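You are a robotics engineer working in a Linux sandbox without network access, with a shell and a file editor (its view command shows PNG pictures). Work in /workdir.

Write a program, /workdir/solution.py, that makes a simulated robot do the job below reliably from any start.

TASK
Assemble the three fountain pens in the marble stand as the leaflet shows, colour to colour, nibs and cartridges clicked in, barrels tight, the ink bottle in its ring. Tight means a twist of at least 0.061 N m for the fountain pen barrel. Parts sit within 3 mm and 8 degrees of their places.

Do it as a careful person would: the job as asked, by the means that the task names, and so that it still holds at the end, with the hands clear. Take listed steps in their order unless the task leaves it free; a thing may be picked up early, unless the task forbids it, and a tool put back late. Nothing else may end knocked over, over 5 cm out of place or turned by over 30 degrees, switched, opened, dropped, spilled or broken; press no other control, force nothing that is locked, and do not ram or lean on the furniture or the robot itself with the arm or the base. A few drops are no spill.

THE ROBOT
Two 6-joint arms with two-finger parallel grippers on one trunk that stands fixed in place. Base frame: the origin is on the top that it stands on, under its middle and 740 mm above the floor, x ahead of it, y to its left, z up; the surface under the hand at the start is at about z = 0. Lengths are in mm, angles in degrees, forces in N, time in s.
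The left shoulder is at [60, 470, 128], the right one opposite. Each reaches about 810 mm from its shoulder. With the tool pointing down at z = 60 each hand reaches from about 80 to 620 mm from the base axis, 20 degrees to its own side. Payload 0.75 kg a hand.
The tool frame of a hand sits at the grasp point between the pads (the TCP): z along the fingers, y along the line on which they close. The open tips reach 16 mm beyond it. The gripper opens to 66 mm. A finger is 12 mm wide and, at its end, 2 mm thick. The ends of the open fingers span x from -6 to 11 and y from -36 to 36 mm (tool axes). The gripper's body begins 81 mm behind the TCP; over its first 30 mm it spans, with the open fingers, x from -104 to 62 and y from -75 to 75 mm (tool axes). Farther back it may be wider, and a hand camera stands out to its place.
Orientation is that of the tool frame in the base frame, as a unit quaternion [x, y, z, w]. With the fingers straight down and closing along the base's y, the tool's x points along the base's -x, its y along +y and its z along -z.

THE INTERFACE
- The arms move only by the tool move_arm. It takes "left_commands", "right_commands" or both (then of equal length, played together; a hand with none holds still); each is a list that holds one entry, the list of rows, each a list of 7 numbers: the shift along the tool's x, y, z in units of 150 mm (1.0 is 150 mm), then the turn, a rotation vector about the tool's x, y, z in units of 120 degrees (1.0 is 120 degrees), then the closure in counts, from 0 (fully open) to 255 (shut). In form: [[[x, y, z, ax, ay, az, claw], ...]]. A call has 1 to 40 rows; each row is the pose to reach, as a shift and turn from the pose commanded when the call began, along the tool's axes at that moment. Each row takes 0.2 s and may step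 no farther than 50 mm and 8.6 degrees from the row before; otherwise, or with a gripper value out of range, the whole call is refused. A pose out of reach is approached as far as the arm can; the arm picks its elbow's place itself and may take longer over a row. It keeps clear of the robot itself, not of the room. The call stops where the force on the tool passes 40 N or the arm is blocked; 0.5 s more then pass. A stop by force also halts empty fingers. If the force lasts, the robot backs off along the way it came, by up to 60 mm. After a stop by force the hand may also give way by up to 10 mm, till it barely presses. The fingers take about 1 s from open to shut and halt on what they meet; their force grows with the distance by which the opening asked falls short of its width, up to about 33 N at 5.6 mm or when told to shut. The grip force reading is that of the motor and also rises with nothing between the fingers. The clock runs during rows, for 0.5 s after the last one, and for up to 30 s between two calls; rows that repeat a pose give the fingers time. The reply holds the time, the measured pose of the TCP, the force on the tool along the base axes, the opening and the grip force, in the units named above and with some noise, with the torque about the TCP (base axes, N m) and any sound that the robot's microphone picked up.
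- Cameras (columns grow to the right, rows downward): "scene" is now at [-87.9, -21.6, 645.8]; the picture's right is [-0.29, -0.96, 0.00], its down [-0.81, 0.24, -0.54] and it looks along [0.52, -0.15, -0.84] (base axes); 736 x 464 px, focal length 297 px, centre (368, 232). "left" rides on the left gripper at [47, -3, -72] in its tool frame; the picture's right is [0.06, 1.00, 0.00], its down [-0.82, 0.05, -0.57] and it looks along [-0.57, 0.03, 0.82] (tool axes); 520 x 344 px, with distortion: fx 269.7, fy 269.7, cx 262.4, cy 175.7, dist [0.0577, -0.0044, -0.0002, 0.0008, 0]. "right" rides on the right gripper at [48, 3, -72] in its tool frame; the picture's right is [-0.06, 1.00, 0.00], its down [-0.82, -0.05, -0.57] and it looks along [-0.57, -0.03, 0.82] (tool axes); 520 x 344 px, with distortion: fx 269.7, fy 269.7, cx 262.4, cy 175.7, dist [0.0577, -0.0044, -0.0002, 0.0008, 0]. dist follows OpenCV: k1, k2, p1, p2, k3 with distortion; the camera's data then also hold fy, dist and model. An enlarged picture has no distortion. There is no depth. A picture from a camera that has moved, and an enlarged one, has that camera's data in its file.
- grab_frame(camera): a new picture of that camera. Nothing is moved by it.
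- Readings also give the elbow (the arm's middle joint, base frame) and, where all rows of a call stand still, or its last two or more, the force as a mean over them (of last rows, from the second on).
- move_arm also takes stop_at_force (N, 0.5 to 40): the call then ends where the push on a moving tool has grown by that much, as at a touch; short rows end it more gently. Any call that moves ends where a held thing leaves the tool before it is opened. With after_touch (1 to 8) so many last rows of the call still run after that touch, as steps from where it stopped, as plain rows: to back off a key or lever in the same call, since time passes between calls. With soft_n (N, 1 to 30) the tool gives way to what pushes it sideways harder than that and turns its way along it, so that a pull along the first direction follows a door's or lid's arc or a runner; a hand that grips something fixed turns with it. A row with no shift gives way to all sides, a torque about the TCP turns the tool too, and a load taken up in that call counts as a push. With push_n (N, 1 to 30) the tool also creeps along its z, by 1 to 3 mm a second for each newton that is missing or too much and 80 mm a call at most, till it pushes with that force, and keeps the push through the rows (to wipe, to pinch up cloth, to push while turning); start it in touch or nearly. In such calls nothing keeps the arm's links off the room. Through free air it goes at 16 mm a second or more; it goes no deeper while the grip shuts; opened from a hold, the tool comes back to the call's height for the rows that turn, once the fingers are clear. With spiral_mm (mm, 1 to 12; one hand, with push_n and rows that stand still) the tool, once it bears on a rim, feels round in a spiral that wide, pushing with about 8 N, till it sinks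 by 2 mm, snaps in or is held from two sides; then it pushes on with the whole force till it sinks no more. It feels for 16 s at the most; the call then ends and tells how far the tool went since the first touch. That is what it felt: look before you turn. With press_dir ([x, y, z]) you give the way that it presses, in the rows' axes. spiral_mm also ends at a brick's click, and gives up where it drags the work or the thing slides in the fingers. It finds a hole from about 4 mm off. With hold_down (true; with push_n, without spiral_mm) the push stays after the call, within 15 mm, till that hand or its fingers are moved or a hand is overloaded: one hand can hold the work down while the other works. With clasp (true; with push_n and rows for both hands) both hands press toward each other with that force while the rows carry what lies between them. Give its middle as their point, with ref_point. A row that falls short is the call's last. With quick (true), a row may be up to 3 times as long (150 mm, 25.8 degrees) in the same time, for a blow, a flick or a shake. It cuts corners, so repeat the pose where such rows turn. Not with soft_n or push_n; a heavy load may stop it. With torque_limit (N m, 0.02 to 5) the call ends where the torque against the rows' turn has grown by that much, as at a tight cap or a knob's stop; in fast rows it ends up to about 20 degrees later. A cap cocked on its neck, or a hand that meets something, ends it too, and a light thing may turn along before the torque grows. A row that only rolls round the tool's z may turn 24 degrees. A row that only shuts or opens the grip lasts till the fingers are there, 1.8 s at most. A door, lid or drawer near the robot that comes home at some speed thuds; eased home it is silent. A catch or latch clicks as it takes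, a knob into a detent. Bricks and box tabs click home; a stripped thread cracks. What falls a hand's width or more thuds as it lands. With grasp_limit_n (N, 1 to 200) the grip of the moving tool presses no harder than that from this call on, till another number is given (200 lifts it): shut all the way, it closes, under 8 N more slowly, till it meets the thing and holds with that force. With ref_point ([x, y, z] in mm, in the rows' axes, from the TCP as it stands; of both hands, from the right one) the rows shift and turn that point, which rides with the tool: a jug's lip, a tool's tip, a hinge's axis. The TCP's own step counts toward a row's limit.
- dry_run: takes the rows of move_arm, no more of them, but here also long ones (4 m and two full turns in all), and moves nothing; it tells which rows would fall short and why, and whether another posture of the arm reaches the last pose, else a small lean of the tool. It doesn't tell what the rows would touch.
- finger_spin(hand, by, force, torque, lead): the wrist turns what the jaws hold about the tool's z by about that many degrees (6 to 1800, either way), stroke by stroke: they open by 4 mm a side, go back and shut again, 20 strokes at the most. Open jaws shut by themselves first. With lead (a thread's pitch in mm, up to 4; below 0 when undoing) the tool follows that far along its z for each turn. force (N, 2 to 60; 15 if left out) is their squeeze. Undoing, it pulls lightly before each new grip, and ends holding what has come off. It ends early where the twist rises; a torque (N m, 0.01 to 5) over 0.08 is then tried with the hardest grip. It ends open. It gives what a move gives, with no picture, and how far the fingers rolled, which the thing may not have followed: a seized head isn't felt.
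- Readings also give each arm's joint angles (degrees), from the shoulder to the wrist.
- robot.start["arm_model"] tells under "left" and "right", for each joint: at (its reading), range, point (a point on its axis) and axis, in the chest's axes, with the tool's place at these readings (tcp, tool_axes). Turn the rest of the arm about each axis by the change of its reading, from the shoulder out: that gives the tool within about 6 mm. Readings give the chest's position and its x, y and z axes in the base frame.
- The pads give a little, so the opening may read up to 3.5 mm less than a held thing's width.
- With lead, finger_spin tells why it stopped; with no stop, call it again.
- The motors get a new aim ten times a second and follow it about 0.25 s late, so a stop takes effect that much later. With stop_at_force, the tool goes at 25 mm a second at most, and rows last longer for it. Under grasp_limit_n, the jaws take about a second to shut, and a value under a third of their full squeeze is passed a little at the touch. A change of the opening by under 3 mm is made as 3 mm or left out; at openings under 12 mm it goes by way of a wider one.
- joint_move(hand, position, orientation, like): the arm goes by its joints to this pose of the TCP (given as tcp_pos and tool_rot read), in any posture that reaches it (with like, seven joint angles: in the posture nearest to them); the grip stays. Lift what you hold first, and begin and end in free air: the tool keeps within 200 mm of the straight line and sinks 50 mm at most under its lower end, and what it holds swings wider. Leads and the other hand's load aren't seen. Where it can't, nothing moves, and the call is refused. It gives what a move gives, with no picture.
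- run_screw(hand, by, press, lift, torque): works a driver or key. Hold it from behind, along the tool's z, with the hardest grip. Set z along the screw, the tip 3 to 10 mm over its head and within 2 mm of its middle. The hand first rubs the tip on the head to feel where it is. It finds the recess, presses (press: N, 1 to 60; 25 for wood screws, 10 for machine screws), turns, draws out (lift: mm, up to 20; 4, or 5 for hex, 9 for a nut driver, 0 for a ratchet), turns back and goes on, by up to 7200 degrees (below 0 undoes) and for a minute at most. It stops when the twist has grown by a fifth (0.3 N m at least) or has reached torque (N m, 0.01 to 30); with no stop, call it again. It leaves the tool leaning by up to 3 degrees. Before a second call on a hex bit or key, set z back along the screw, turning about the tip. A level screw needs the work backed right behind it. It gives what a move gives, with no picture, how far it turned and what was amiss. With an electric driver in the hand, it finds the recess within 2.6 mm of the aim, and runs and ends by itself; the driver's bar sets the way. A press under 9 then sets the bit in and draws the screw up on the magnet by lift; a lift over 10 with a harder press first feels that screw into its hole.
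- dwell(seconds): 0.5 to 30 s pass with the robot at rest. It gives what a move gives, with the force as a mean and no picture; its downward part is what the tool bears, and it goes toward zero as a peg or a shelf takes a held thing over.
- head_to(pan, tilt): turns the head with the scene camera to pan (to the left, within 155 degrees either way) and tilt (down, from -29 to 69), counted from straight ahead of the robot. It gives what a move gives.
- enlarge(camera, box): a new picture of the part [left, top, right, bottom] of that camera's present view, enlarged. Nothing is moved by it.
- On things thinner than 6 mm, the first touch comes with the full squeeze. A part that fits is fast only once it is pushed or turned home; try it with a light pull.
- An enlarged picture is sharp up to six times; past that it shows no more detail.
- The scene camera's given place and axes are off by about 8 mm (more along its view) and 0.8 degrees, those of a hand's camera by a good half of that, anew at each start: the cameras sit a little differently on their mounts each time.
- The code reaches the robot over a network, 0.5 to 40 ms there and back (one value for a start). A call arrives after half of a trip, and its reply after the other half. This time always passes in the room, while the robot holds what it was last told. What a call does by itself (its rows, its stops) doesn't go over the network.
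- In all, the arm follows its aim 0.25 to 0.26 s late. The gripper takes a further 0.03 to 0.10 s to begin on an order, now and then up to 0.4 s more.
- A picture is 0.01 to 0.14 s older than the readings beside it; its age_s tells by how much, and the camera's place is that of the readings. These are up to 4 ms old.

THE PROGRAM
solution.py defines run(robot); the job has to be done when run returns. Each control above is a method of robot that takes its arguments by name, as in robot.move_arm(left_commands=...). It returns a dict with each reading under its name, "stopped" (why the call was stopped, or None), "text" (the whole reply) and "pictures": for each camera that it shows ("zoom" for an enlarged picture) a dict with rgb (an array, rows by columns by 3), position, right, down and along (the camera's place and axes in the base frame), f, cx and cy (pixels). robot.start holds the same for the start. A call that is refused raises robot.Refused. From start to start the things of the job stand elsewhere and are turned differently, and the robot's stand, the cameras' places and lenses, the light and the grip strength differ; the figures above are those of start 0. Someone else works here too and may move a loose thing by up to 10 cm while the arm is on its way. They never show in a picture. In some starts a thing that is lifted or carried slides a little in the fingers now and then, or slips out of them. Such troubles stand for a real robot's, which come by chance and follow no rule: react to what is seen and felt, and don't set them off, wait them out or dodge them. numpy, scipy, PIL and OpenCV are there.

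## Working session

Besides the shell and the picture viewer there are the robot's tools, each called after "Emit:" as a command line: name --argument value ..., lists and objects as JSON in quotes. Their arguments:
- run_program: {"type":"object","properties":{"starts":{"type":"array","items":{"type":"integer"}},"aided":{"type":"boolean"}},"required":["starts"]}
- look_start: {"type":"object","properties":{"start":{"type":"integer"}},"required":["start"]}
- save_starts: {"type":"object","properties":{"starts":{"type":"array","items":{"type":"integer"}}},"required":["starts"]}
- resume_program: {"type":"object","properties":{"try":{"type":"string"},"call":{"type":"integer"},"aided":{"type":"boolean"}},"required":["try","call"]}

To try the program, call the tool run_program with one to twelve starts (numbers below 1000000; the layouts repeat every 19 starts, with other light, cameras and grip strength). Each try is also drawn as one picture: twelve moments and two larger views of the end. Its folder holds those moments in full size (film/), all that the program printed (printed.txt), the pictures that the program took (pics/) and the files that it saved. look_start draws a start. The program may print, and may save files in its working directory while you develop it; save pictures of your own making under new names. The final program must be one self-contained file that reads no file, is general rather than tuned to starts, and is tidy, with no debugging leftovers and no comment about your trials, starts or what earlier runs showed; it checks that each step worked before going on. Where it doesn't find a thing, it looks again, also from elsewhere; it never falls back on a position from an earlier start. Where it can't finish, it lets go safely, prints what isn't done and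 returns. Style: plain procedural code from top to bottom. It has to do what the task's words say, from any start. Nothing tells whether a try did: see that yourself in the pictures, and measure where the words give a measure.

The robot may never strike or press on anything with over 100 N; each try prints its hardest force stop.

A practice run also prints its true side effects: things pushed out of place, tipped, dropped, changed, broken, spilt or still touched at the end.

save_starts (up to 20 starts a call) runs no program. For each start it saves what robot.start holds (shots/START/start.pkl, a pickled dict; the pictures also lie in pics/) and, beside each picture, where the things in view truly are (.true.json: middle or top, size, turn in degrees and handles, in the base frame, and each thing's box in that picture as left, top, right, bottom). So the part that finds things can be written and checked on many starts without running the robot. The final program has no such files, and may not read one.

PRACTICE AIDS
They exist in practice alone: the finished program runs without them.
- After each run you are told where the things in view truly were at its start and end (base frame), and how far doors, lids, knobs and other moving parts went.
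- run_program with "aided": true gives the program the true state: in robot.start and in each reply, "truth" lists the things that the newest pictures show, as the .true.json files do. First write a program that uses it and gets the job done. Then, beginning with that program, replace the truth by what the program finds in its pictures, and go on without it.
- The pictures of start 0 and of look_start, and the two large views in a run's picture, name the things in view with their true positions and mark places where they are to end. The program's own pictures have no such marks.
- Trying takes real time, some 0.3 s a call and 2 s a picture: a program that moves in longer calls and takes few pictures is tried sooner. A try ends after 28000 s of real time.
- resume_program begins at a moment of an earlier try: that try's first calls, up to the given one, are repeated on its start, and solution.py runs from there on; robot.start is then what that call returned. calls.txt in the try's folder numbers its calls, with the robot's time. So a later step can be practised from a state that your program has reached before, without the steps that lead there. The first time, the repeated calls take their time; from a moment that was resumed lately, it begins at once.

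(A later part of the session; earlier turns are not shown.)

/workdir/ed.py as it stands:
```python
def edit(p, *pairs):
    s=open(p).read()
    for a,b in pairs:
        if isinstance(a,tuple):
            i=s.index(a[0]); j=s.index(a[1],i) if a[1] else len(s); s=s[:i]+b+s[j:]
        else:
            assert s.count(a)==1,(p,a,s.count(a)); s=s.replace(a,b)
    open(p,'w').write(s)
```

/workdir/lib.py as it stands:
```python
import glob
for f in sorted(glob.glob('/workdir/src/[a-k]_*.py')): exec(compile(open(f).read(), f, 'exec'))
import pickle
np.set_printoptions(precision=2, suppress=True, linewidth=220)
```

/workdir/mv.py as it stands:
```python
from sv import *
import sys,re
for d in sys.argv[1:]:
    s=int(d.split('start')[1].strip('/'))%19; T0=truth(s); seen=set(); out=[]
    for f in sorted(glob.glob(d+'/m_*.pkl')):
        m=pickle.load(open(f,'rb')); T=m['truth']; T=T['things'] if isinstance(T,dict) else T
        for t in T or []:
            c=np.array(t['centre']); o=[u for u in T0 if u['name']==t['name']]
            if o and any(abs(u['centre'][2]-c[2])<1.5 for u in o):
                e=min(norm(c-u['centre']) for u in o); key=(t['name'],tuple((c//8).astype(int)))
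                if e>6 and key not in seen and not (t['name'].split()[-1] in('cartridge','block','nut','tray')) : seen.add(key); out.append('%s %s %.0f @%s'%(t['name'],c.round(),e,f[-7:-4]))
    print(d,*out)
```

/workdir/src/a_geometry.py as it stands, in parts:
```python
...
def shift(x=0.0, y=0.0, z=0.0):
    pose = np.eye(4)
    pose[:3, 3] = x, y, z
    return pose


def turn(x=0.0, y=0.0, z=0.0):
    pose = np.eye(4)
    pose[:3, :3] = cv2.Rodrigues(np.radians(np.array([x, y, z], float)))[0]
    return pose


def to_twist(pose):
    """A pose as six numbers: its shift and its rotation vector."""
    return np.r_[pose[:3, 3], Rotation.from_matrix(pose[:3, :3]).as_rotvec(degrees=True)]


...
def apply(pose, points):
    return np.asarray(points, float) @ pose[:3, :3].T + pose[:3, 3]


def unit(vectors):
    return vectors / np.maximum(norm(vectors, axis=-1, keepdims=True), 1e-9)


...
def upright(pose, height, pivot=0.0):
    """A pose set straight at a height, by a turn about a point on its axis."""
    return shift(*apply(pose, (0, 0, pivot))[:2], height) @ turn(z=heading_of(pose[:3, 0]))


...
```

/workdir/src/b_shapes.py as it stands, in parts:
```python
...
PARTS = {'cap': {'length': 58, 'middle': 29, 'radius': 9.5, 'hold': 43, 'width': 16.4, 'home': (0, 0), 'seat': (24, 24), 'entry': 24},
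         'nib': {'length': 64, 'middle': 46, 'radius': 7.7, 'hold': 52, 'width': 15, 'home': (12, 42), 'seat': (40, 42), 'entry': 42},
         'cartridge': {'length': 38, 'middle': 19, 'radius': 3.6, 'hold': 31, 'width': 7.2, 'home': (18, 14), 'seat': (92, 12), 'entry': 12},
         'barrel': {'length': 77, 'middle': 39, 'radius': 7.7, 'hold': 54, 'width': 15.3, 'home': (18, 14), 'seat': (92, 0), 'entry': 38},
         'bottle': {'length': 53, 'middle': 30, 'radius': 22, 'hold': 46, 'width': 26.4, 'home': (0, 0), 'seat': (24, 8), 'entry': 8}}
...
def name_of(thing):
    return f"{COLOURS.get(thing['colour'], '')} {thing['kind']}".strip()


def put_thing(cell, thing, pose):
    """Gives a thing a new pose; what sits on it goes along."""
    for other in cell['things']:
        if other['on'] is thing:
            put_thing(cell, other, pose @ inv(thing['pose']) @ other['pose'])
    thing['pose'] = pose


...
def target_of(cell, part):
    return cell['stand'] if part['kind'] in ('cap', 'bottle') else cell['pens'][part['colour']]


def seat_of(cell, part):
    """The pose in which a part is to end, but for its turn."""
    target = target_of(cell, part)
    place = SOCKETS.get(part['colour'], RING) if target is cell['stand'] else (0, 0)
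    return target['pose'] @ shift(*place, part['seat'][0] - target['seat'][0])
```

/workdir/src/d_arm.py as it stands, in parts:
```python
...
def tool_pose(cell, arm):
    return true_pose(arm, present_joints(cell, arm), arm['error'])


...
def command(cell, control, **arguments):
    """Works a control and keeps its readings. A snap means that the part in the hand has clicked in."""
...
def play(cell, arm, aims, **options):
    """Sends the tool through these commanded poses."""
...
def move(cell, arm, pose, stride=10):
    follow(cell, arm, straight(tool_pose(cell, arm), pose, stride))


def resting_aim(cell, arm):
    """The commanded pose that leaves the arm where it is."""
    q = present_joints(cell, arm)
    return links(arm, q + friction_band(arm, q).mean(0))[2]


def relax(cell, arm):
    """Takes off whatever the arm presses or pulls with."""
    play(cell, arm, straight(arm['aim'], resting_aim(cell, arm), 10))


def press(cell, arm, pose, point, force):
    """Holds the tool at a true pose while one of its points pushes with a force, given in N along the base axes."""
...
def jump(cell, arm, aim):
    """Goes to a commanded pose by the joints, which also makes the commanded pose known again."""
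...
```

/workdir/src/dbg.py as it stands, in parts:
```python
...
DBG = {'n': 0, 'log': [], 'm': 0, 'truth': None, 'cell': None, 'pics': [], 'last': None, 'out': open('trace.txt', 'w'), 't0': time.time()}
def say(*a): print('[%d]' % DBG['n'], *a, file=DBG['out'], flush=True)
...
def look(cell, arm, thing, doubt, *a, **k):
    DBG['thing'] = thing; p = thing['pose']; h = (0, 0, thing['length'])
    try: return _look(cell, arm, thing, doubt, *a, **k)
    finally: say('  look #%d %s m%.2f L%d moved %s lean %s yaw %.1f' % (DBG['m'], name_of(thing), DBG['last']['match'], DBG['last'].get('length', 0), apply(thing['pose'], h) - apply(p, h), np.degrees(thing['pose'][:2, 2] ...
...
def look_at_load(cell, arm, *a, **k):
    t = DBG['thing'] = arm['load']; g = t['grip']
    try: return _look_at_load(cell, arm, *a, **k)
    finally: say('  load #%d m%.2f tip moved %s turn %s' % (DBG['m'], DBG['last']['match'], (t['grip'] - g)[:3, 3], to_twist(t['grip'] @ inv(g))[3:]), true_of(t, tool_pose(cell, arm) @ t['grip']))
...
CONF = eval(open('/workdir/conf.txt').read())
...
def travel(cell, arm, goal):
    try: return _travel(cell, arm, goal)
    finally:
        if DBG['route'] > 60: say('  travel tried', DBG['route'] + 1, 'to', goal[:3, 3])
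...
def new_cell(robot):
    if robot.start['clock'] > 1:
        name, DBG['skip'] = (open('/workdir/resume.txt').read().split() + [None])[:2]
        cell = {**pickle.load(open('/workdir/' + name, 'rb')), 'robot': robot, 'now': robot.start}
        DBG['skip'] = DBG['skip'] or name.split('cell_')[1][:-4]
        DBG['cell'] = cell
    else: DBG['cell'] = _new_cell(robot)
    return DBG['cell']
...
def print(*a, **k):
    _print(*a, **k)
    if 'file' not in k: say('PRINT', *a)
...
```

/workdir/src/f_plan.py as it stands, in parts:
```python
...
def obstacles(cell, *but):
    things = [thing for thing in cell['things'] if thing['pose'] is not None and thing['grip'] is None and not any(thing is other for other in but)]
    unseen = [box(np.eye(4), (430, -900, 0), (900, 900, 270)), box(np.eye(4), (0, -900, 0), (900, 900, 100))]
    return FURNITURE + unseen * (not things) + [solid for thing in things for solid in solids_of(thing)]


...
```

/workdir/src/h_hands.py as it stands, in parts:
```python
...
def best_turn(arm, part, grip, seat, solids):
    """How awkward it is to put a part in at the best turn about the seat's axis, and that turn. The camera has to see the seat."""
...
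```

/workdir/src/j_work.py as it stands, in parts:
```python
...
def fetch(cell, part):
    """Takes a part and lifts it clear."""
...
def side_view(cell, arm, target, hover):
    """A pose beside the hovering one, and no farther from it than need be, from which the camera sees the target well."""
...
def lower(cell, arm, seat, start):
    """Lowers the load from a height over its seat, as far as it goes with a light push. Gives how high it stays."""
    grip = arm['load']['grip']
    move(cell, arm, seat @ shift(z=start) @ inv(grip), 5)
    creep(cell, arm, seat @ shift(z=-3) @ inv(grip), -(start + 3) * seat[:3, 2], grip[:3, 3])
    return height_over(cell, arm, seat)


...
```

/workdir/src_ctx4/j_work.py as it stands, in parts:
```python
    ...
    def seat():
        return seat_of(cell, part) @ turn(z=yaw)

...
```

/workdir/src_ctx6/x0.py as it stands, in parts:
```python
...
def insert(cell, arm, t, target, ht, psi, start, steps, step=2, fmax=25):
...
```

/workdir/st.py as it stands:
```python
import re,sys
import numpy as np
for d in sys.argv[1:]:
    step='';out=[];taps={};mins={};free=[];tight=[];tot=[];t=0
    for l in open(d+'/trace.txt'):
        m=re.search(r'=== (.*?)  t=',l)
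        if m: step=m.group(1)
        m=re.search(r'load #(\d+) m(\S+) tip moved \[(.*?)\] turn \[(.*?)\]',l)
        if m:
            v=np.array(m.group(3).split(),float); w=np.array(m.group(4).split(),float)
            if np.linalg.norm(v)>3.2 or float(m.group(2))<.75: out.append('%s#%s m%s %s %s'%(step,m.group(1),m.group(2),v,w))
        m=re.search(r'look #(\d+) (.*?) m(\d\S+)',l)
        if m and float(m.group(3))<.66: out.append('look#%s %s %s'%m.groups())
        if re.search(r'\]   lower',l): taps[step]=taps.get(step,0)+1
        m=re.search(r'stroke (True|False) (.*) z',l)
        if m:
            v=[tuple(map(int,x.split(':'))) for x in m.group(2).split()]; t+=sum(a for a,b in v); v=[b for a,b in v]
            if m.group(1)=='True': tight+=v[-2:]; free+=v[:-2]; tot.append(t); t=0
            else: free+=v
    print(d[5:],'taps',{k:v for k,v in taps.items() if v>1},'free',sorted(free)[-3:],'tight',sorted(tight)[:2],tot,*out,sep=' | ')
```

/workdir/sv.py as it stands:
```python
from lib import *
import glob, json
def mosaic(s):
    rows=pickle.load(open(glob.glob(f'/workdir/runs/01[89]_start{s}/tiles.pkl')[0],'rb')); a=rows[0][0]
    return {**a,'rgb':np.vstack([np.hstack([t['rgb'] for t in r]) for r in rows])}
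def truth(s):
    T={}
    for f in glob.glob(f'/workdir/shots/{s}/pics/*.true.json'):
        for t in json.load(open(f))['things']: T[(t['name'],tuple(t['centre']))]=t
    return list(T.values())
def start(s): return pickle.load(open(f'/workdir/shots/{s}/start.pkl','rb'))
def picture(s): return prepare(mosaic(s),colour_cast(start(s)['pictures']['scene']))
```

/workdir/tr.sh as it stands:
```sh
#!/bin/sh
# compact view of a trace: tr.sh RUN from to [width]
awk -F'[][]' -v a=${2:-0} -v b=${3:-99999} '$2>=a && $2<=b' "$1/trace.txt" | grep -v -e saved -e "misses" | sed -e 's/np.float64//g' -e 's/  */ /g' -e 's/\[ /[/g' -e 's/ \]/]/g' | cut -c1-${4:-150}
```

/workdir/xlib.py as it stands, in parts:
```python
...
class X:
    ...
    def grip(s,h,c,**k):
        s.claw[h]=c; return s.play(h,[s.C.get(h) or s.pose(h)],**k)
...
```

View /workdir/tmp/m.png

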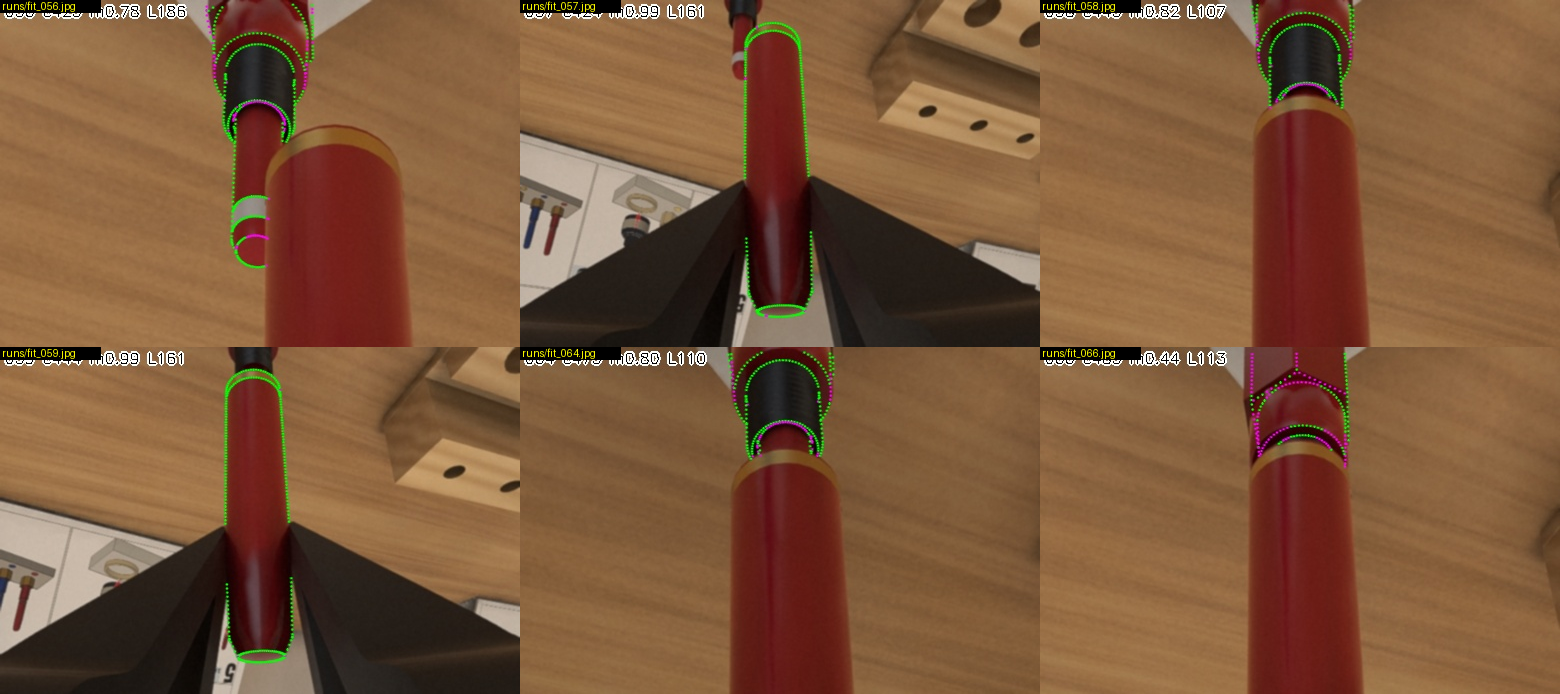

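```bash
cd /workdir; cat > k1.py <<'E'
import re,sys,collections
import numpy as np
S=collections.defaultdict(list)
for d in sys.argv[1:]:
    step='';H=[];tilt=0
    for l in list(open(d+'/trace.txt'))+['=== end  t=']:
        m=re.search(r'=== (.*?)  t=',l)
        if m:
            if H: S[step.split()[-1]].append((tilt,H,d[5:]))
            step=m.group(1);H=[]
        m=re.search(r'plan_grasp \w+ around \S+ tilt (\S+)',l)
        if m: tilt=int(m.group(1))
        m=re.search(r'\]   lower \[(.*?)\]',l)
        if m: H.append(np.array(m.group(1).split(),float)[2])
for k,v in S.items():
    print(k)
    for t in sorted({e[0] for e in v}):
        print('   tilt',t,dict(sorted(collections.Counter(len(e[1]) for e in v if e[0]==t).items())))
    print('   stall heights',np.percentile([h for e in v for h in e[1][:-1]]+[np.nan]*0 or [0],[0,10,50,90,100]).round(1),'end',np.percentile([e[1][-1] for e in v],[0,10,50,90,100]).round(1))
print([(e[0],len(e[1]),e[2]) for e in S['barrel'] if len(e[1])>3])
E
python3 k1.py runs/025_* runs/026_* runs/027_* runs/030_*
```

```text
Traceback (most recent call last):
  File "/workdir/k1.py", line 9, in <module>
    if H: S[step.split()[-1]].append((tilt,H,d[5:]))
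            ~~~~~~~~~~~~^^^^
IndexError: list index out of range
```

```bash
cd /workdir; sed -i 's/if H: S/if H and step: S/' k1.py; python3 k1.py runs/025_* runs/026_* runs/027_* runs/030_*
```

```text
cap
   tilt 0 {1: 66}
   stall heights [0. 0. 0. 0. 0.] end [-1.1 -0.8 -0.3  0.1  2. ]
nib
   tilt 0 {1: 66}
   stall heights [0. 0. 0. 0. 0.] end [0.2 0.5 0.9 1.4 1.7]
cartridge
   tilt 0 {1: 64, 2: 2}
   stall heights [10.6 10.7 11.  11.4 11.5] end [-1.5 -0.8  0.2  3.8  6.7]
barrel
   tilt 0 {1: 43, 2: 11, 3: 9, 5: 2, 6: 1}
   stall heights [ 9.5 10.  10.6 11.3 40.9] end [1.5 1.8 2.4 3.  3.7]
bottle
   tilt 0 {1: 21}
   stall heights [0. 0. 0. 0. 0.] end [-1.5 -0.2  0.2  0.9  1.4]
[(0, 6, '025_start12'), (0, 5, '025_start6'), (0, 5, '027_start21')]
```

```bash
cd /workdir; sed -i 's/=== (.\*?)  t=/=== (.*?) +t=/' k1.py st.py; sed -i "s/plan_grasp \\\\w+ around \\\\S+ tilt (\\\\S+)/around \\\\S+ tilt (-?\\\\d+)/" k1.py; grep -n "tilt (" k1.py; python3 k1.py runs/025_* runs/027_* runs/030_*; python3 st.py runs/030_* | cut -c1-330
```

```text
11:        m=re.search(r'around \S+ tilt (-?\d+)',l)
cap
   tilt -54 {1: 2}
   tilt -30 {1: 7}
   tilt -15 {1: 8}
   tilt 0 {1: 85}
   stall heights [0. 0. 0. 0. 0.] end [-1.2 -0.8 -0.3  0.1  2. ]
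nib
   tilt -42 {1: 2, 2: 1}
   tilt -30 {1: 11}
   tilt -15 {1: 27}
   tilt 0 {1: 56}
   tilt 30 {1: 2}
   tilt 54 {1: 2}
   stall heights [60. 60. 60. 60. 60.] end [-0.4  0.5  0.9  1.5  1.7]
cartridge
   tilt -42 {1: 2}
   tilt -30 {1: 10}
   tilt -15 {1: 29}
   tilt 0 {1: 47, 2: 3}
   tilt 15 {1: 8}
   stall heights [10.6 10.8 11.5 11.7 11.7] end [-1.8 -1.  -0.1  3.9  6.7]
barrel
   tilt -30 {1: 1, 2: 3}
   tilt -15 {1: 24, 2: 7, 3: 6, 5: 3, 6: 1}
   tilt 0 {1: 40, 2: 5, 3: 5, 8: 1}
   tilt 54 {5: 1}
   stall heights [ 9.4  9.9 10.5 11.3 40.9] end [1.3 1.9 2.5 3.  9.9]
bottle
   tilt -54 {1: 1}
   tilt -42 {1: 7}
   tilt -30 {1: 22}
   stall heights [0. 0. 0. 0. 0.] end [-1.5 -0.4  0.2  0.7  1.4]
[(-15, 6, '025_start12'), (-15, 5, '025_start6'), (-15, 5, '027_start21'), (54, 5, '030_start35'), (-15, 5, '030_start37'), (0, 8, '030_start47')]
030_start32 | taps | {} | free | [122, 140, 150] | tight | [134, 141] | [1140, 1115, 1200] | look#28 red nib 0.62 | look#33 blue nib 0.65
030_start34 | taps | {'red barrel': 2, 'yellow barrel': 3} | free | [120, 138, 171] | tight | [161, 168] | [1125, 1125, 1125] | yellow barrel#79 m0.62 [ 1.4  1.3 -0.9] [-1.3 -0.1  0.1] | look#86 bottle 0.00
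030_start35 | taps | {'red barrel': 5} | free | [] | tight | [] | [] | look#66 red cap 0.44 | look#67 red cap 0.21 | look#68 red cap 0.28 | look#70 red barrel 0.51 | look#74 red barrel 0.47 | look#77 red cap 0.00 | look#78 red cap 0.00 | look#79 red cap 0.00 | look#81 red barrel 0.43
030_start36 | taps | {} | free | [128, 131, 132] | tight | [128, 154] | [1125, 1125, 1105]
030_start37 | taps | {'red barrel': 5} | free | [110, 120, 163] | tight | [135, 135] | [1115, 1125, 1115] | blue nib#28 m0.93 [1.  0.1 3.2] [-0.1  0.4  0. ]
030_start38 | taps | {} | free | [109, 113, 146] | tight | [130, 140] | [1105, 1105, 1125]
030_start39 | taps | {'blue barrel': 2} | free | [127, 133, 144] | tight | [113, 141] | [1125, 1160, 1125]
030_start41 | taps | {'red barrel': 2} | free | [123, 149, 152] | tight | [134, 141] | [1125, 1125, 1125]
030_start43 | taps | {'yellow barrel': 3} | free | [120, 122, 152] | tight | [116, 156] | [1135, 1135, 1135]
030_start44 | taps | {} | free | [107, 135, 214] | tight | [112, 153] | [1115, 1115, 1180]
030_start47 | taps | {'yellow cartridge': 2, 'blue barrel': 2, 'yellow barrel': 8} | free | [107, 122, 159] | tight | [130, 141] | [1160, 1140, 1125]
030_start51 | taps | {'blue nib': 2} | free | [] | tight | [] | [] | red cap#9 m0.74 [ 0.5 -0.1 -1.5] [-0.   0.8 -0.3] | look#30 red nib 0.65 | look#37 blue nib 0.64
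```

```bash
cd /workdir; cat > src/x4.py <<'E'
def _run(robot):
    cell = new_cell(robot); part = [p for p in cell['parts'] if name_of(p).replace(' ', '_') == DBG['skip']][0]
    fetch(cell, part); arm = cell['arm']; target = target_of(cell, part)
    put_thing(cell, target, upright(target['pose'], 24, target['length']))
    cost, yaw = best_turn(arm, part, part['grip'], seat_of(cell, part), obstacles(cell))
    top = start = part['entry'] + 13
    travel(cell, arm, side_view(cell, arm, target, seat_of(cell, part) @ turn(z=yaw) @ shift(z=top) @ inv(part['grip'])))
    def rel(seat): return to_twist(inv(seat) @ tool_pose(cell, arm) @ part['grip'])[:3]
    for mode, ahead, aside in CONF['trials']:
        load = tool_pose(cell, arm) @ part['grip']
        look(cell, arm, target, (4, 4, 2, 1, 1, 2), [shift(z=load[2, 3] - 3 - 92 + 24 - target['pose'][2, 3]) @ target['pose']] * (start != top))
        look_at_load(cell, arm)
        if target['pose'][2, 3] > 29: print('HANGS', target['pose'][2, 3]); return
        seat0 = seat_of(cell, part) @ turn(z=yaw); seat = shift(*tool_pose(cell, arm)[:2, :2] @ (ahead, aside)) @ seat0
        h = lower(cell, arm, seat, start); out = '%s %.1f %.1f: h %.1f' % (mode, ahead, aside, h); grip = part['grip']
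        if h > 7:
            if mode == 'spiral':
                relax(cell, arm)
                r = command(cell, 'move_arm', **{arm['name'] + '_commands': [[[0] * 6 + [255]] * 3]}, push_n=4, spiral_mm=3, press_dir=(-tool_pose(cell, arm)[:3, :3].T @ seat[:3, 2]).tolist())
                say(r['text'][-500:]); arm['aim'] = resting_aim(cell, arm); out += ' -> %s %s' % (rel(seat0), r['stopped'])
            if mode == 'twist':
                for a in (0, -15, 0, 15, 0, -15):
                    press(cell, arm, seat @ turn(z=a) @ shift(z=h - 1) @ inv(grip), grip[:3, 3], -5 * seat[:3, 2]); out += ' %s' % rel(seat0)
                    if rel(seat0)[2] < 7.5: break
            if mode == 'rub':
                for r, a in ((0, 0), (2, 0), (2, 120), (2, 240), (3.5, 0), (3.5, 90), (3.5, 180), (3.5, 270), (0, 0)):
                    press(cell, arm, seat @ turn(z=a) @ shift(r, 0, h - 1) @ turn(z=-a) @ inv(grip), grip[:3, 3], -4 * seat[:3, 2]); out += ' %s' % rel(seat0)
                    if rel(seat0)[2] < 7.5: break
        print(out)
        h = rel(seat0)[2]
        relax(cell, arm)
        if h < 7.5: move(cell, arm, seat @ turn(z=CONF['undo']) @ shift(z=h) @ inv(grip), 3); move(cell, arm, seat @ turn(z=CONF['undo']) @ shift(z=19) @ inv(grip), 3)
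        move(cell, arm, seat0 @ shift(z=20) @ inv(grip), 3); start = 19
        if mode == 'spiral': jump(cell, arm, resting_aim(cell, arm))
E
cat > conf.txt <<'E'
{'undo': 30, 'trials': [('twist', 0, 0), ('twist', -1, 0), ('twist', 1, 0), ('rub', 0, 0), ('rub', 1, 0), ('rub', 0, 1.5), ('twist', 0, 1.5), ('spiral', 1, 0), ('spiral', 0, 1.5), ('spiral', 0, 0)]}
E
echo runs/030_start35/cell_red_barrel.pkl > resume.txt; ./build.sh dbg.py x4.py
```

```text
(no output)
```

Emit:
resume_program --try "runs/030_start35" --call 404 --aided true

```text
start 35: the program ran to its end; ended at 867 s after 143 calls; force stops 0; side effects: fp barrel red is still touched; picture: runs/031_start35/film.png
truly, at the start (base frame, mm): marble pen stand middle [181.0, 20.0, 24.0], turned -122.0 degrees; fountain pen cap middle [81.0, 253.0, 29.0], turned -112.0 degrees; fountain pen cap middle [307.0, 44.0, 29.0], turned 143.0 degrees; fountain pen cap middle [392.0, 144.0, 29.0], turned -38.0 degrees; ink bottle middle [396.0, -117.0, 27.0], turned 42.0 degrees; nib section middle [277.0, 236.0, 44.0], turned 95.0 degrees; ink cartridge middle [284.0, -314.0, 37.0], turned 124.0 degrees; fountain pen barrel middle [306.0, -245.0, 57.0], turned 124.0 degrees; nib section middle [270.0, 326.0, 44.0], turned 95.0 degrees; ink cartridge middle [258.0, -277.0, 37.0], turned 124.0 degrees; fountain pen barrel middle [331.0, -282.0, 57.0], turned 124.0 degrees; nib section middle [274.0, 281.0, 44.0], turned 95.0 degrees; ink cartridge middle [233.0, -240.0, 37.0], turned 124.0 degrees; fountain pen barrel middle [280.0, -208.0, 57.0], turned 124.0 degrees; cartridge holder middle [283.0, -260.0, 16.0], turned -56.0 degrees; fountain pen leaflet middle [594.0, 17.0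, 133.0], turned -98.0 degrees
truly, at the end (base frame, mm): marble pen stand middle [181.0, 20.0, 24.0], turned -122.0 degrees; fountain pen cap middle [227.0, 82.0, 62.0], turned 118.0 degrees; fountain pen cap middle [201.0, 40.0, 53.0], turned 58.0 degrees; fountain pen cap middle [173.0, -4.0, 53.0], turned 178.0 degrees; ink bottle middle [396.0, -117.0, 27.0], turned 42.0 degrees; nib section middle [226.0, 81.0, 81.0], turned -29.0 degrees; fountain pen barrel middle [221.0, 75.0, 143.0], turned -17.0 degrees; nib section middle [201.0, 40.0, 72.0], turned -29.0 degrees; ink cartridge middle [201.0, 41.0, 111.0], turned -42.0 degrees; nib section middle [173.0, -4.0, 72.0], turned -27.0 degrees; ink cartridge middle [173.0, -4.0, 111.0], turned 33.0 degrees; fountain pen barrel middle [280.0, -208.0, 57.0], turned 124.0 degrees; nib holder middle [244.0, 279.0, 27.0], turned -85.0 degrees; letter block middle [247.0, 515.0, 21.0], turned -90.0 degrees; letter block middle [247.0, 565.0, 21.0], turned -90.0 degrees; letter block middle [313.0, 565.0, 21.0], turned -90.0 degrees
twist 0.0 0.0: h 10.2 [ 3.6 -5.   2.4]
twist -1.0 0.0: h 11.0 [ 1.8 -2.7 10.9] [ 1.  -2.2 11.3] [-0.1 -4.  10.8] [ 0.3 -4.2 10.4] [ 1.2 -5.2 11. ] [ 0.3 -6.  10.6]
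twist 1.0 0.0: h 11.2 [ 1.8 -4.4 11.1] [ 1.7 -6.7 10.9] [ 0.6 -7.3 10.6] [ 1.2 -6.3 10.3] [ 2.5 -6.8 10.4] [ 1.3 -7.4 10.4]
rub 0.0 0.0: h 10.4 [ 2.8 -4.1  2.9]
rub 1.0 0.0: h 10.8 [ 1.6 -2.2 11.1] [ 4.9 -4.3  4. ]
rub 0.0 1.5: h 10.8 [ 1.8 -2.  10.5] [ 2.  -2.4 10.4] [ 1.4 -2.4 10.3] [ 1.4 -3.  10.3] [ 2.7 -2.9 10.3] [ 1.9 -3.  10.2] [ 1.3 -2.4 10.1] [ 2.  -4.7 10.1] [ 1.8 -4.8 10.1]
twist 0.0 1.5: h 9.9 [ 6.8 -5.6  9.6] [  7.8 -10.1   2.4]
HANGS 31.418239786245294
```

```bash
cd /workdir; cat > k2.py <<'E'
from lib import *
import sys,collections
NAME=dict(cap='pen cap',nib='nib section',cartridge='ink cartridge',barrel='barrel',bottle='ink bottle')
def err(m):
    T=m['truth']; T=T['things'] if isinstance(T,dict) else T
    c=[np.array(t['centre'],float) for t in T if NAME[m['kind']] in t['name']]
    mid=apply(m['camera']@m['result'],(0,0,PARTS[m['kind']]['length']/2))
    return min([mid-x for x in c]+[np.ones(3)*99],key=norm)
R=[]
for d in sys.argv[1:]:
    prev=None
    for f in sorted(glob.glob(d+'/m_*.pkl')):
        m=pickle.load(open(f,'rb')); m.pop('shots')
        if m['held'] and prev and prev['kind']=='cap' and not prev['held'] and m['truth']:
            e=err(m)-err(prev); cam=m['camera']; L=cam@m['result']; P=prev['camera']@prev['result']
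            ray=unit(L[:3,3]-cam[:3,3]); fw=unit(cam[:3,2]*[1,1,0]); side=np.cross([0,0,1],fw); up=np.cross(ray,side)
            tilt=np.degrees(np.arccos(-cam[2,2]))-35
            if norm(e)<6: R.append((m['kind'],tilt,e@fw,e@side,e[2],e@ray,e@up,np.degrees(P[:3,2]@fw),L[2,3],d[5:],f[-7:-4]))
        prev=m
pickle.dump(R,open('tmp/k2.pkl','wb'))
for k in ('nib','cartridge','barrel'):
    for lo,hi in ((-30,-7),(-7,7),(7,22),(22,60)):
      for first in (1,0):
        A=np.array([r[2:8] for r in R if r[0]==k and lo<r[1]<=hi and (r[8]>PARTS[k]['seat'][0]+PARTS[k]['entry']+11)==first])
        if len(A)>2: print(k,lo,hi,first,len(A),'fw,side,z,ray,up,penlean',A.mean(0).round(1),'sd',A.std(0).round(1))
E
python3 k2.py runs/027_* runs/030_*
```

```text
nib -30 -7 1 4 fw,side,z,ray,up,penlean [-0.2 -0.5  0.8 -0.8 -0.1 -0. ] sd [0.4 0.2 0.2 0.2 0.4 0.2]
nib -7 7 1 38 fw,side,z,ray,up,penlean [ 0.  -0.3  0.3 -0.3  0.1  0.2] sd [0.5 0.4 0.2 0.3 0.5 0.2]
nib 7 22 1 19 fw,side,z,ray,up,penlean [-0.2 -0.   0.  -0.1 -0.2 -0. ] sd [0.4 0.5 0.3 0.3 0.4 0.2]
nib 22 60 1 11 fw,side,z,ray,up,penlean [ 0.   0.2  0.2 -0.1  0.1 -0.1] sd [0.5 0.4 0.3 0.4 0.4 0.1]
cartridge -30 -7 1 6 fw,side,z,ray,up,penlean [-0.9  0.1 -0.1 -0.  -0.9 -0.2] sd [0.3 0.4 0.5 0.5 0.3 0.2]
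cartridge -7 7 1 35 fw,side,z,ray,up,penlean [-0.5  0.1 -0.4  0.2 -0.6 -0.4] sd [0.5 0.5 0.3 0.3 0.5 0.2]
cartridge 7 22 1 20 fw,side,z,ray,up,penlean [-0.4  0.2  0.  -0.2 -0.3 -0.2] sd [0.6 0.5 0.4 0.6 0.4 0.1]
cartridge 22 60 1 8 fw,side,z,ray,up,penlean [ 0.2  0.2 -0.1  0.2  0.1 -0.1] sd [0.5 0.5 0.7 0.6 0.7 0.3]
barrel -7 7 1 35 fw,side,z,ray,up,penlean [-0.8  0.  -0.8  0.5 -1.  -0.3] sd [0.6 0.7 0.4 0.5 0.6 0.3]
barrel -7 7 0 14 fw,side,z,ray,up,penlean [-1.  -0.1 -1.   0.7 -1.2 -0.2] sd [0.6 0.5 1.  1.  0.6 0.2]
barrel 7 22 1 29 fw,side,z,ray,up,penlean [-0.5  0.3 -1.   0.7 -0.9 -0.2] sd [0.5 0.5 0.5 0.5 0.5 0.3]
barrel 7 22 0 19 fw,side,z,ray,up,penlean [-0.2  0.2 -1.5  1.2 -1.  -0.1] sd [0.6 0.4 0.5 0.6 0.5 0.3]
barrel 22 60 1 4 fw,side,z,ray,up,penlean [-0.   0.4 -1.2  0.9 -0.8  0. ] sd [0.7 1.3 0.4 0.7 0.4 0.4]
barrel 22 60 0 5 fw,side,z,ray,up,penlean [ 0.9 -0.7 -1.8  2.  -0.5  0.1] sd [0.4 0.6 0.1 0.3 0.3 0.3]
```

```bash
cd /workdir; cat >> k1.py <<'E'
for e in sorted(S['barrel'],key=lambda e:e[0]):
    if len(e[1])>1: print(e[0],np.array(e[1]),e[2])
for t in (0,-15): print(t,np.sort([e[1][-1] for e in S['barrel'] if len(e[1])==1 and e[0]==t]))
E
python3 k1.py runs/025_* runs/027_* runs/030_* | tail -41
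```

```text
   tilt -42 {1: 7}
   tilt -30 {1: 22}
   stall heights [0. 0. 0. 0. 0.] end [-1.5 -0.4  0.2  0.7  1.4]
[(-15, 6, '025_start12'), (-15, 5, '025_start6'), (-15, 5, '027_start21'), (54, 5, '030_start35'), (-15, 5, '030_start37'), (0, 8, '030_start47')]
-30 [9.8 1.5] 025_start7
-30 [10.6  1.6] 027_start26
-30 [10.4  2.4] 030_start34
-15 [10.4  2. ] 025_start10
-15 [25.2  2.4] 025_start10
-15 [10.5 10.7 10.7 11.1 11.2  2.3] 025_start12
-15 [10.  10.   2.1] 025_start4
-15 [11.  11.3 11.3 10.7  2.8] 025_start6
-15 [10.4 10.6  2.1] 025_start7
-15 [40.9 10.6  1.7] 025_start8
-15 [10.5  2.7] 027_start20
-15 [10.1  2.1] 027_start21
-15 [10.5  9.6  9.5  9.6  1.7] 027_start21
-15 [10.3 10.2  2.3] 027_start23
-15 [10.4 10.4  2.2] 027_start26
-15 [10.3  2.4] 027_start27
-15 [10.1 10.3  2. ] 027_start31
-15 [10.9 10.4 10.2 10.6  2.6] 030_start37
-15 [10.6  2.4] 030_start39
-15 [10.1  2.4] 030_start47
0 [10.9 11.3  2.8] 025_start11
0 [10.7  2.8] 025_start3
0 [10.6 11.7  2.9] 025_start4
0 [11.4  3.1] 025_start6
0 [11.2 10.5  2.8] 025_start8
0 [11.   3.7] 027_start22
0 [10.   2.3] 027_start30
0 [ 9.9 11.   2.6] 030_start34
0 [9.4 2.2] 030_start41
0 [10.5 11.1  2.6] 030_start43
0 [10.5  9.9 10.6 10.8 10.4 10.7 10.6  2.6] 030_start47
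54 [10.3 10.1 10.2 10.4  9.9] 030_start35
0 [1.7 1.7 1.8 2.  2.1 2.2 2.2 2.2 2.3 2.3 2.3 2.3 2.3 2.4 2.4 2.4 2.5 2.5
 2.5 2.5 2.5 2.5 2.6 2.6 2.6 2.6 2.7 2.7 2.8 2.8 2.8 2.9 2.9 3.  3.  3.
 3.1 3.2 3.3 3.3]
-15 [1.3 1.8 1.8 1.9 2.  2.  2.1 2.2 2.2 2.2 2.3 2.3 2.3 2.5 2.5 2.6 2.6 2.6
 2.7 2.8 2.9 2.9 2.9 3. ]
```

```bash
cd /workdir; cat > tmp/e.py <<'E'
import sys; sys.path.insert(0,'/workdir')
from ed import edit
edit('src/x4.py',("""        if target['pose'][2, 3] > 29: print('HANGS', target['pose'][2, 3]); return
""","""        if target['pose'][2, 3] > 29:
            print('HANGS', target['pose'][2, 3]); put_thing(cell, target, home); grip = part['grip']
            lower(cell, arm, seat0, 15); relax(cell, arm); h = rel(seat0)[2]
            move(cell, arm, seat0 @ turn(z=50) @ shift(z=h) @ inv(grip), 3); move(cell, arm, seat0 @ turn(z=50) @ shift(z=19) @ inv(grip), 3); move(cell, arm, seat0 @ shift(z=20) @ inv(grip), 3)
            continue
        home = target['pose']
"""),("""            if mode == 'twist':""","""            if mode == 'roll':
                aim = arm['aim']; out += ' %s' % rel(seat0)
                for a in (8, 16):
                    play(cell, arm, [aim @ turn(z=a * v) for v in (0.5, 1, .5, 0, -.5, -1, -.5, 0)]); out += ' %s' % rel(seat0)
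                    if rel(seat0)[2] < 7.5: break
            if mode == 'twist':"""))
E
python3 tmp/e.py; cat > conf.txt <<'E'
{'undo': 35, 'trials': [('roll', 0, 0), ('roll', 0, 0), ('roll', -1, 0), ('roll', 1, 0), ('roll', -2, 0), ('roll', 0, 1), ('roll', 0, -1), ('roll', -1, 1), ('roll', -1, -1), ('roll', -1, 0), ('roll', -2, 0), ('roll', -3, 0), ('spiral', 1, 0), ('spiral', 0, 1.5), ('spiral', 0, 0), ('spiral', 0, -1.5)]}
E
./build.sh dbg.py x4.py
```

```text
(no output)
```

Emit:
resume_program --try "runs/030_start35" --call 404

```text
start 35: the program ran to its end; ended at 1094 s after 254 calls; force stops 0; side effects: fp barrel red is still touched; picture: runs/032_start35/film.png
truly, at the start (base frame, mm): marble pen stand middle [181.0, 20.0, 24.0], turned -122.0 degrees; fountain pen cap middle [81.0, 253.0, 29.0], turned -112.0 degrees; fountain pen cap middle [307.0, 44.0, 29.0], turned 143.0 degrees; fountain pen cap middle [392.0, 144.0, 29.0], turned -38.0 degrees; ink bottle middle [396.0, -117.0, 27.0], turned 42.0 degrees; nib section middle [277.0, 236.0, 44.0], turned 95.0 degrees; ink cartridge middle [284.0, -314.0, 37.0], turned 124.0 degrees; fountain pen barrel middle [306.0, -245.0, 57.0], turned 124.0 degrees; nib section middle [270.0, 326.0, 44.0], turned 95.0 degrees; ink cartridge middle [258.0, -277.0, 37.0], turned 124.0 degrees; fountain pen barrel middle [331.0, -282.0, 57.0], turned 124.0 degrees; nib section middle [274.0, 281.0, 44.0], turned 95.0 degrees; ink cartridge middle [233.0, -240.0, 37.0], turned 124.0 degrees; fountain pen barrel middle [280.0, -208.0, 57.0], turned 124.0 degrees; cartridge holder middle [283.0, -260.0, 16.0], turned -56.0 degrees; fountain pen leaflet middle [594.0, 17.0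, 133.0], turned -98.0 degrees
truly, at the end (base frame, mm): marble pen stand middle [181.0, 20.0, 24.0], turned -122.0 degrees; fountain pen cap middle [227.0, 84.0, 55.0], turned 117.0 degrees; fountain pen cap middle [201.0, 41.0, 53.0], turned 58.0 degrees; fountain pen cap middle [173.0, -4.0, 53.0], turned 178.0 degrees; ink bottle middle [396.0, -117.0, 27.0], turned 42.0 degrees; nib section middle [226.0, 84.0, 75.0], turned -29.0 degrees; ink cartridge middle [224.0, 83.0, 114.0], turned 119.0 degrees; fountain pen barrel middle [223.0, 83.0, 137.0], turned 138.0 degrees; nib section middle [201.0, 41.0, 72.0], turned -29.0 degrees; ink cartridge middle [201.0, 41.0, 111.0], turned -42.0 degrees; nib section middle [173.0, -4.0, 72.0], turned -27.0 degrees; ink cartridge middle [173.0, -4.0, 111.0], turned 33.0 degrees; fountain pen barrel middle [280.0, -209.0, 57.0], turned 123.0 degrees; nib holder middle [244.0, 279.0, 27.0], turned -85.0 degrees; letter block middle [247.0, 515.0, 21.0], turned -90.0 degrees; letter block middle [247.0, 565.0, 21.0], turned -90.0 degrees
roll 0.0 0.0: h 10.0 [-2.3  3.  10. ] [ 1.6 -0.7  2. ]
roll 0.0 0.0: h 10.7 [-2.1  2.5 10.7] [1.5 0.8 2.6]
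roll -1.0 0.0: h 9.0 [-0.5  2.5  9. ] [0.2 1.7 6.3]
roll 1.0 0.0: h 10.6 [-2.   1.8 10.6] [-1.7  2.  10.2] [1.8 1.5 2.5]
roll -2.0 0.0: h 10.9 [-3.9  3.2 10.9] [-2.6  2.3 10.5] [-1.6 -0.3  8.1]
roll 0.0 1.0: h 10.6 [-3.3  2.4 10.6] [-0.2  2.5  2.9]
roll 0.0 -1.0: h 10.8 [-0.4  1.1 10.8] [ 0.1  1.2 11.1] [1.3 0.  9.3]
roll -1.0 1.0: h 11.2 [-2.4  1.5 11.2] [-2.5  0.2 11.2] [-1.6 -1.7  9.2]
roll -1.0 -1.0: h 2.2
roll -1.0 0.0: h 2.6
roll -2.0 0.0: h 10.8 [-2.1  2.2 10.8] [-1.4  1.4 11.3] [-1. -0.  9.]
roll -3.0 0.0: h 10.8 [-2.8  3.  10.8] [-1.3  1.9 11. ] [-2.3  2.6 10.9]
spiral 1.0 0.0: h 10.8 -> [-2.8  2.4  1.7] stopped in row 3 (right hand): it sank and bears again, or is held from two sides; the commanded pose is now the measured one
spiral 0.0 1.5: h 10.9 -> [-5.3  0.8  9.4] None
spiral 0.0 0.0: h 12.2 -> [-3.1  2.8  4.2] stopped in row 3 (right hand): it sank and bears again, or is held from two sides; the commanded pose is now the measured one
spiral 0.0 -1.5: h 10.9 -> [-2.6  5.3  0.3] None
```

```bash
cd /workdir; grep -h -e "stroke True" -e choose_stroke runs/030_*/trace.txt | sed -e 's/np.int64//g' -e 's/ z .*//' -e 's/^\[[0-9]*\] *//' | paste - - | awk '{s=""; for(i=NF-6;i<=NF;i++) s=s" "$i; print $2,$3,$4,s}' | cut -c1-120; ./tr.sh runs/030_start34 755 800 200 | head -20
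```

```text
('right', -28, (215))  (215)) stroke True 10:8 10:118 10:141 10:208
('right', 0, (300))  40:45 40:72 40:93 10:65 10:107 10:134 10:239
('right', -8, (75))  10:21 10:71 10:44 10:95 10:122 10:153 10:165
('left', 0, (300))  40:52 40:53 10:44 10:75 10:120 10:174 10:193
('left', 0, (300))  40:25 40:55 10:6 10:56 10:171 10:168 10:215
('right', 0, (300))  40:60 40:58 10:46 10:99 10:138 10:161 10:199
('left', 0, (300))  40:32 40:54 10:62 10:89 10:132 10:211 10:173
('right', 0, (300))  40:30 40:46 10:75 10:79 10:131 10:222 10:219
('right', 0, (300))  40:40 40:43 40:68 40:60 10:128 10:128 10:154
('left', 0, (300))  40:56 40:72 40:43 10:72 10:120 10:147 10:192
('right', 0, (300))  40:59 40:75 10:28 10:79 10:163 10:135 10:226
('right', 0, (300))  40:67 40:59 40:49 10:26 10:110 10:135 10:145
('right', 0, (300))  40:87 10:73 10:44 10:58 10:107 10:130 10:169
('right', 0, (300))  10:40 10:24 10:77 10:68 10:107 10:140 10:171
('right', 0, (300))  40:43 40:72 10:35 10:102 10:146 10:220 10:259
('left', 0, (300))  40:61 40:69 10:66 10:95 10:127 10:146 10:156
('right', -8, (175))  10:94 10:78 10:113 10:100 10:144 10:141 10:113
('right', 0, (300))  40:33 40:50 10:72 10:91 10:133 10:193 10:161
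('right', 0, (300))  40:9 40:63 10:58 10:83 10:149 10:166 10:233
('right', 0, (300))  40:39 40:50 10:59 10:72 10:152 10:199 10:141
('right', 0, (300))  40:13 40:56 10:38 10:89 10:123 10:134 10:209
('right', 0, (300))  40:4 10:79 10:75 10:96 10:152 10:192 10:116
('right', 0, (300))  40:55 10:14 10:122 10:99 10:120 10:177 10:220
('right', 0, (300))  40:34 10:21 10:58 10:81 10:117 10:156 10:163
('right', 0, (300))  40:55 40:84 40:68 10:63 10:107 10:153 10:201
('right', 0, (300))  40:71 40:75 40:73 10:60 10:135 10:170 10:181
('right', -16, (135))  True 10:105 10:87 10:105 10:214 10:112 10:184
('right', -16, (115))  10:60 10:19 10:-1 10:61 10:122 10:174 10:188
('right', -8, (145))  10:25 10:13 10:40 10:35 10:107 10:141 10:171
('right', 0, (300))  40:37 40:30 10:72 10:91 10:159 10:191 10:130
[762] stroke False 40:48 40:45 40:36 40:42 40:48 40:54 40:37 25:28 z 157.7 F [-4.6 -8.5 -0.1] w 14.3 g 28
[776] stroke True 40:40 40:51 40:60 40:58 10:46 10:99 10:138 10:161 10:199 z 157.7 F [6.6 14.9 2.8] w 14.3 g 28
[780] look #85 yellow barrel m0.78 L123 moved [-1.8 -1.1 -3.1] lean [-0.2 0.3] yaw -0.0 est-true [-25.9 -2.3 0.4] tilt 0
[780] === bottle t=1325 real 832
[780] plan_grasp right around 90 tilt -30 cost 2.0
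[784] look #86 bottle m0.00 L204 moved [0. 0. 0.] lean [0. 0.] yaw 0.0 est-true [-62. 86.7 -0.5] tilt 0
[784] PRINT bottle: the bottle is not where it was
[798] sightings 94s 1.65 [388.7 -52.7 26.5] up | 0.74 [403.2 -59.2 22.] head 135 | 0.69 [389.6 -53.4 22.] head 0 |
[798] truth
```

```bash
cd /workdir; ./tr.sh runs/030_start34 0 900 170 | grep -e "look #" -e calib -e sight | sed -n '1,8p;20,24p;50,70p'; python3 mv.py runs/030_start34
```

```text
[21] look #1 stand m0.87 L1365 moved [30.9 1. -0.5] lean [-2. -0.9] yaw -1.6 est-true [4.2 -2.6 -0.5] tilt 0
[23] look #2 stand m0.90 L1420 moved [-0.2 -0.2 1.1] lean [-0.3 0.1] yaw -0.0 est-true [-26.1 -3.3 1.1] tilt 0
[25] look #3 stand m0.95 L1217 moved [0.4 -1. -0.7] lean [-0.6 0.] yaw -0.0 est-true [-25.7 -4.1 -0.7] tilt 0
[27] look #4 stand m0.90 L1308 moved [-0.4 -0.1 -0.3] lean [-0.8 0.2] yaw 0.1 est-true [-26.6 -3.2 -0.3] tilt 0
[27] calibrate left error [-0.7 -0.1 -0.1 -2.6 0.2 0. -14.6 4.6 0.2] mount [-0.1 -3.5 6.6 0.2 0.3 0.1]
[32] look #5 red cap m0.92 L205 moved [4.8 2.7 -0.] lean [-0.4 -0.4] yaw 14.4 est-true [-19.8 -0.4 -0.] tilt 0
[36] look #6 red cap m0.90 L205 moved [-0.1 -0. 0.2] lean [-0.4 -0.4] yaw 0.2 est-true [-19.9 -0.4 0.2] tilt 0
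[46] look #7 stand m0.89 L666 moved [0.6 0.6 -0.4] lean [-0.3 -0.] yaw -0.0 est-true [-25.4 -2.5 -0.4] tilt 0
[157] look #22 red cap m0.90 L151 moved [0.3 0.1 -0.2] lean [-0.4 -0.3] yaw 0.1 est-true [-23.4 -2.8 -0.2] tilt 0
[185] look #24 red nib m0.93 L150 moved [-0.1 -0.3 0.3] lean [-0.5 0.2] yaw -0.1 est-true [-24. -3.2 0.4] tilt 0
[189] look #25 blue nib m0.82 L154 moved [1.8 -0. 1.5] lean [-0.7 -0.4] yaw -0.2 est-true [-19.5 -5.4 1.5] tilt 0
[193] look #26 blue nib m0.83 L149 moved [0.1 -0. -0.1] lean [-0.8 -0.4] yaw -0.1 est-true [-19.4 -5.4 1.4] tilt 0
[203] look #27 blue cap m0.88 L151 moved [0.6 -0.2 -0.2] lean [-0.4 -0.2] yaw 0.2 est-true [-25.4 -3. -0.2] tilt 0
[442] look #58 red cap m0.73 L193 moved [0.3 -0.4 -0.] lean [-1. 1.1] yaw -0.1 est-true [-25.6 -3.5 -0.4] tilt 0
[465] look #60 red barrel m0.92 L149 moved [0.8 -0.7 0.] lean [-0.6 -0.2] yaw -0.3 est-true [-26.7 -2.5 -1.1] tilt 0
[470] look #61 red barrel m0.92 L126 moved [1. -0.7 1.3] lean [-0.3 -0.5] yaw -0.0 est-true [-25.5 -2.9 0.2] tilt 0
[474] look #62 red barrel m0.94 L133 moved [0. -0.2 0.] lean [-0.2 -0.6] yaw -0.1 est-true [-25.6 -3. 0.3] tilt 0
[533] look #63 red barrel m0.90 L126 moved [0.6 1. -3.1] lean [-0.5 -0.] yaw -0.0 est-true [-23.8 -2.4 0.1] tilt 0
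[540] look #64 blue barrel m0.88 L95 moved [-2.3 0. 0.1] lean [-0.4 0.3] yaw 0.1 est-true [-24.3 -2.2 -0.4] tilt 0
[544] look #65 blue barrel m0.92 L101 moved [0.2 0.2 -0.6] lean [-0.4 0.3] yaw 0.0 est-true [-24. -2. -1.] tilt 0
[555] look #66 blue cap m0.83 L250 moved [0.8 -0.4 0.1] lean [-0.1 0.2] yaw -0.1 est-true [-26.3 -3.6 0.1] tilt 0
[578] look #68 blue barrel m0.93 L152 moved [-1.7 -0.7 0.6] lean [-0.6 0.] yaw -0.0 est-true [-25.9 -3.2 -0.5] tilt 0
[583] look #69 blue barrel m0.89 L126 moved [-0.5 -0.7 0.9] lean [-0.2 -0.6] yaw -0.1 est-true [-26.3 -3.5 0.5] tilt 0
[587] look #70 blue barrel m0.94 L133 moved [0.2 -0.2 -0.2] lean [-0.2 -0.7] yaw -0.1 est-true [-26.1 -3.6 0.2] tilt 0
[646] look #71 blue barrel m0.93 L126 moved [0.9 0.6 -3.2] lean [-0.2 0.4] yaw -0.1 est-true [-25.2 -2.7 0.] tilt 0
[653] look #72 yellow barrel m0.95 L78 moved [-1. 0.3 0.9] lean [-0.3 0.4] yaw -0.0 est-true [-24.9 -2.5 0.4] tilt 0
[657] look #73 yellow barrel m0.92 L82 moved [-0.4 0.3 -0.3] lean [-0.4 0.4] yaw 0.1 est-true [-25.2 -2.2 0.1] tilt 0
[668] look #74 yellow cap m0.88 L242 moved [0.6 -0.3 0.4] lean [0.4 0.2] yaw 0.2 est-true [-26.2 -1.9 0.4] tilt 0
[689] look #77 yellow cap m0.88 L107 moved [-0.1 0.3 -0.] lean [0.2 0.2] yaw -0.3 est-true [-26. -2.6 0.4] tilt 0
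[700] look #80 yellow cap m0.87 L87 moved [-0.3 -0.1 -0.2] lean [0.2 0.2] yaw 0.0 est-true [-25.4 -2.7 0.1] tilt 0
[714] look #82 yellow barrel m0.81 L121 moved [-0.2 -0.2 1.] lean [0. 0.1] yaw -0.4 est-true [-24.7 -2.1 0.3] tilt 0
[717] look #83 yellow barrel m0.73 L125 moved [0.3 0.1 0.7] lean [-1.3 -0.] yaw 0.0 est-true [-23.6 -2. 1.1] tilt 0
[721] look #84 yellow barrel m0.81 L129 moved [0.1 0. -0.6] lean [0.1 0.1] yaw 0.0 est-true [-24.4 -2.1 0.4] tilt 0
[780] look #85 yellow barrel m0.78 L123 moved [-1.8 -1.1 -3.1] lean [-0.2 0.3] yaw -0.0 est-true [-25.9 -2.3 0.4] tilt 0
runs/030_start34 ink bottle [415. -50.  27.] 97 @086
```

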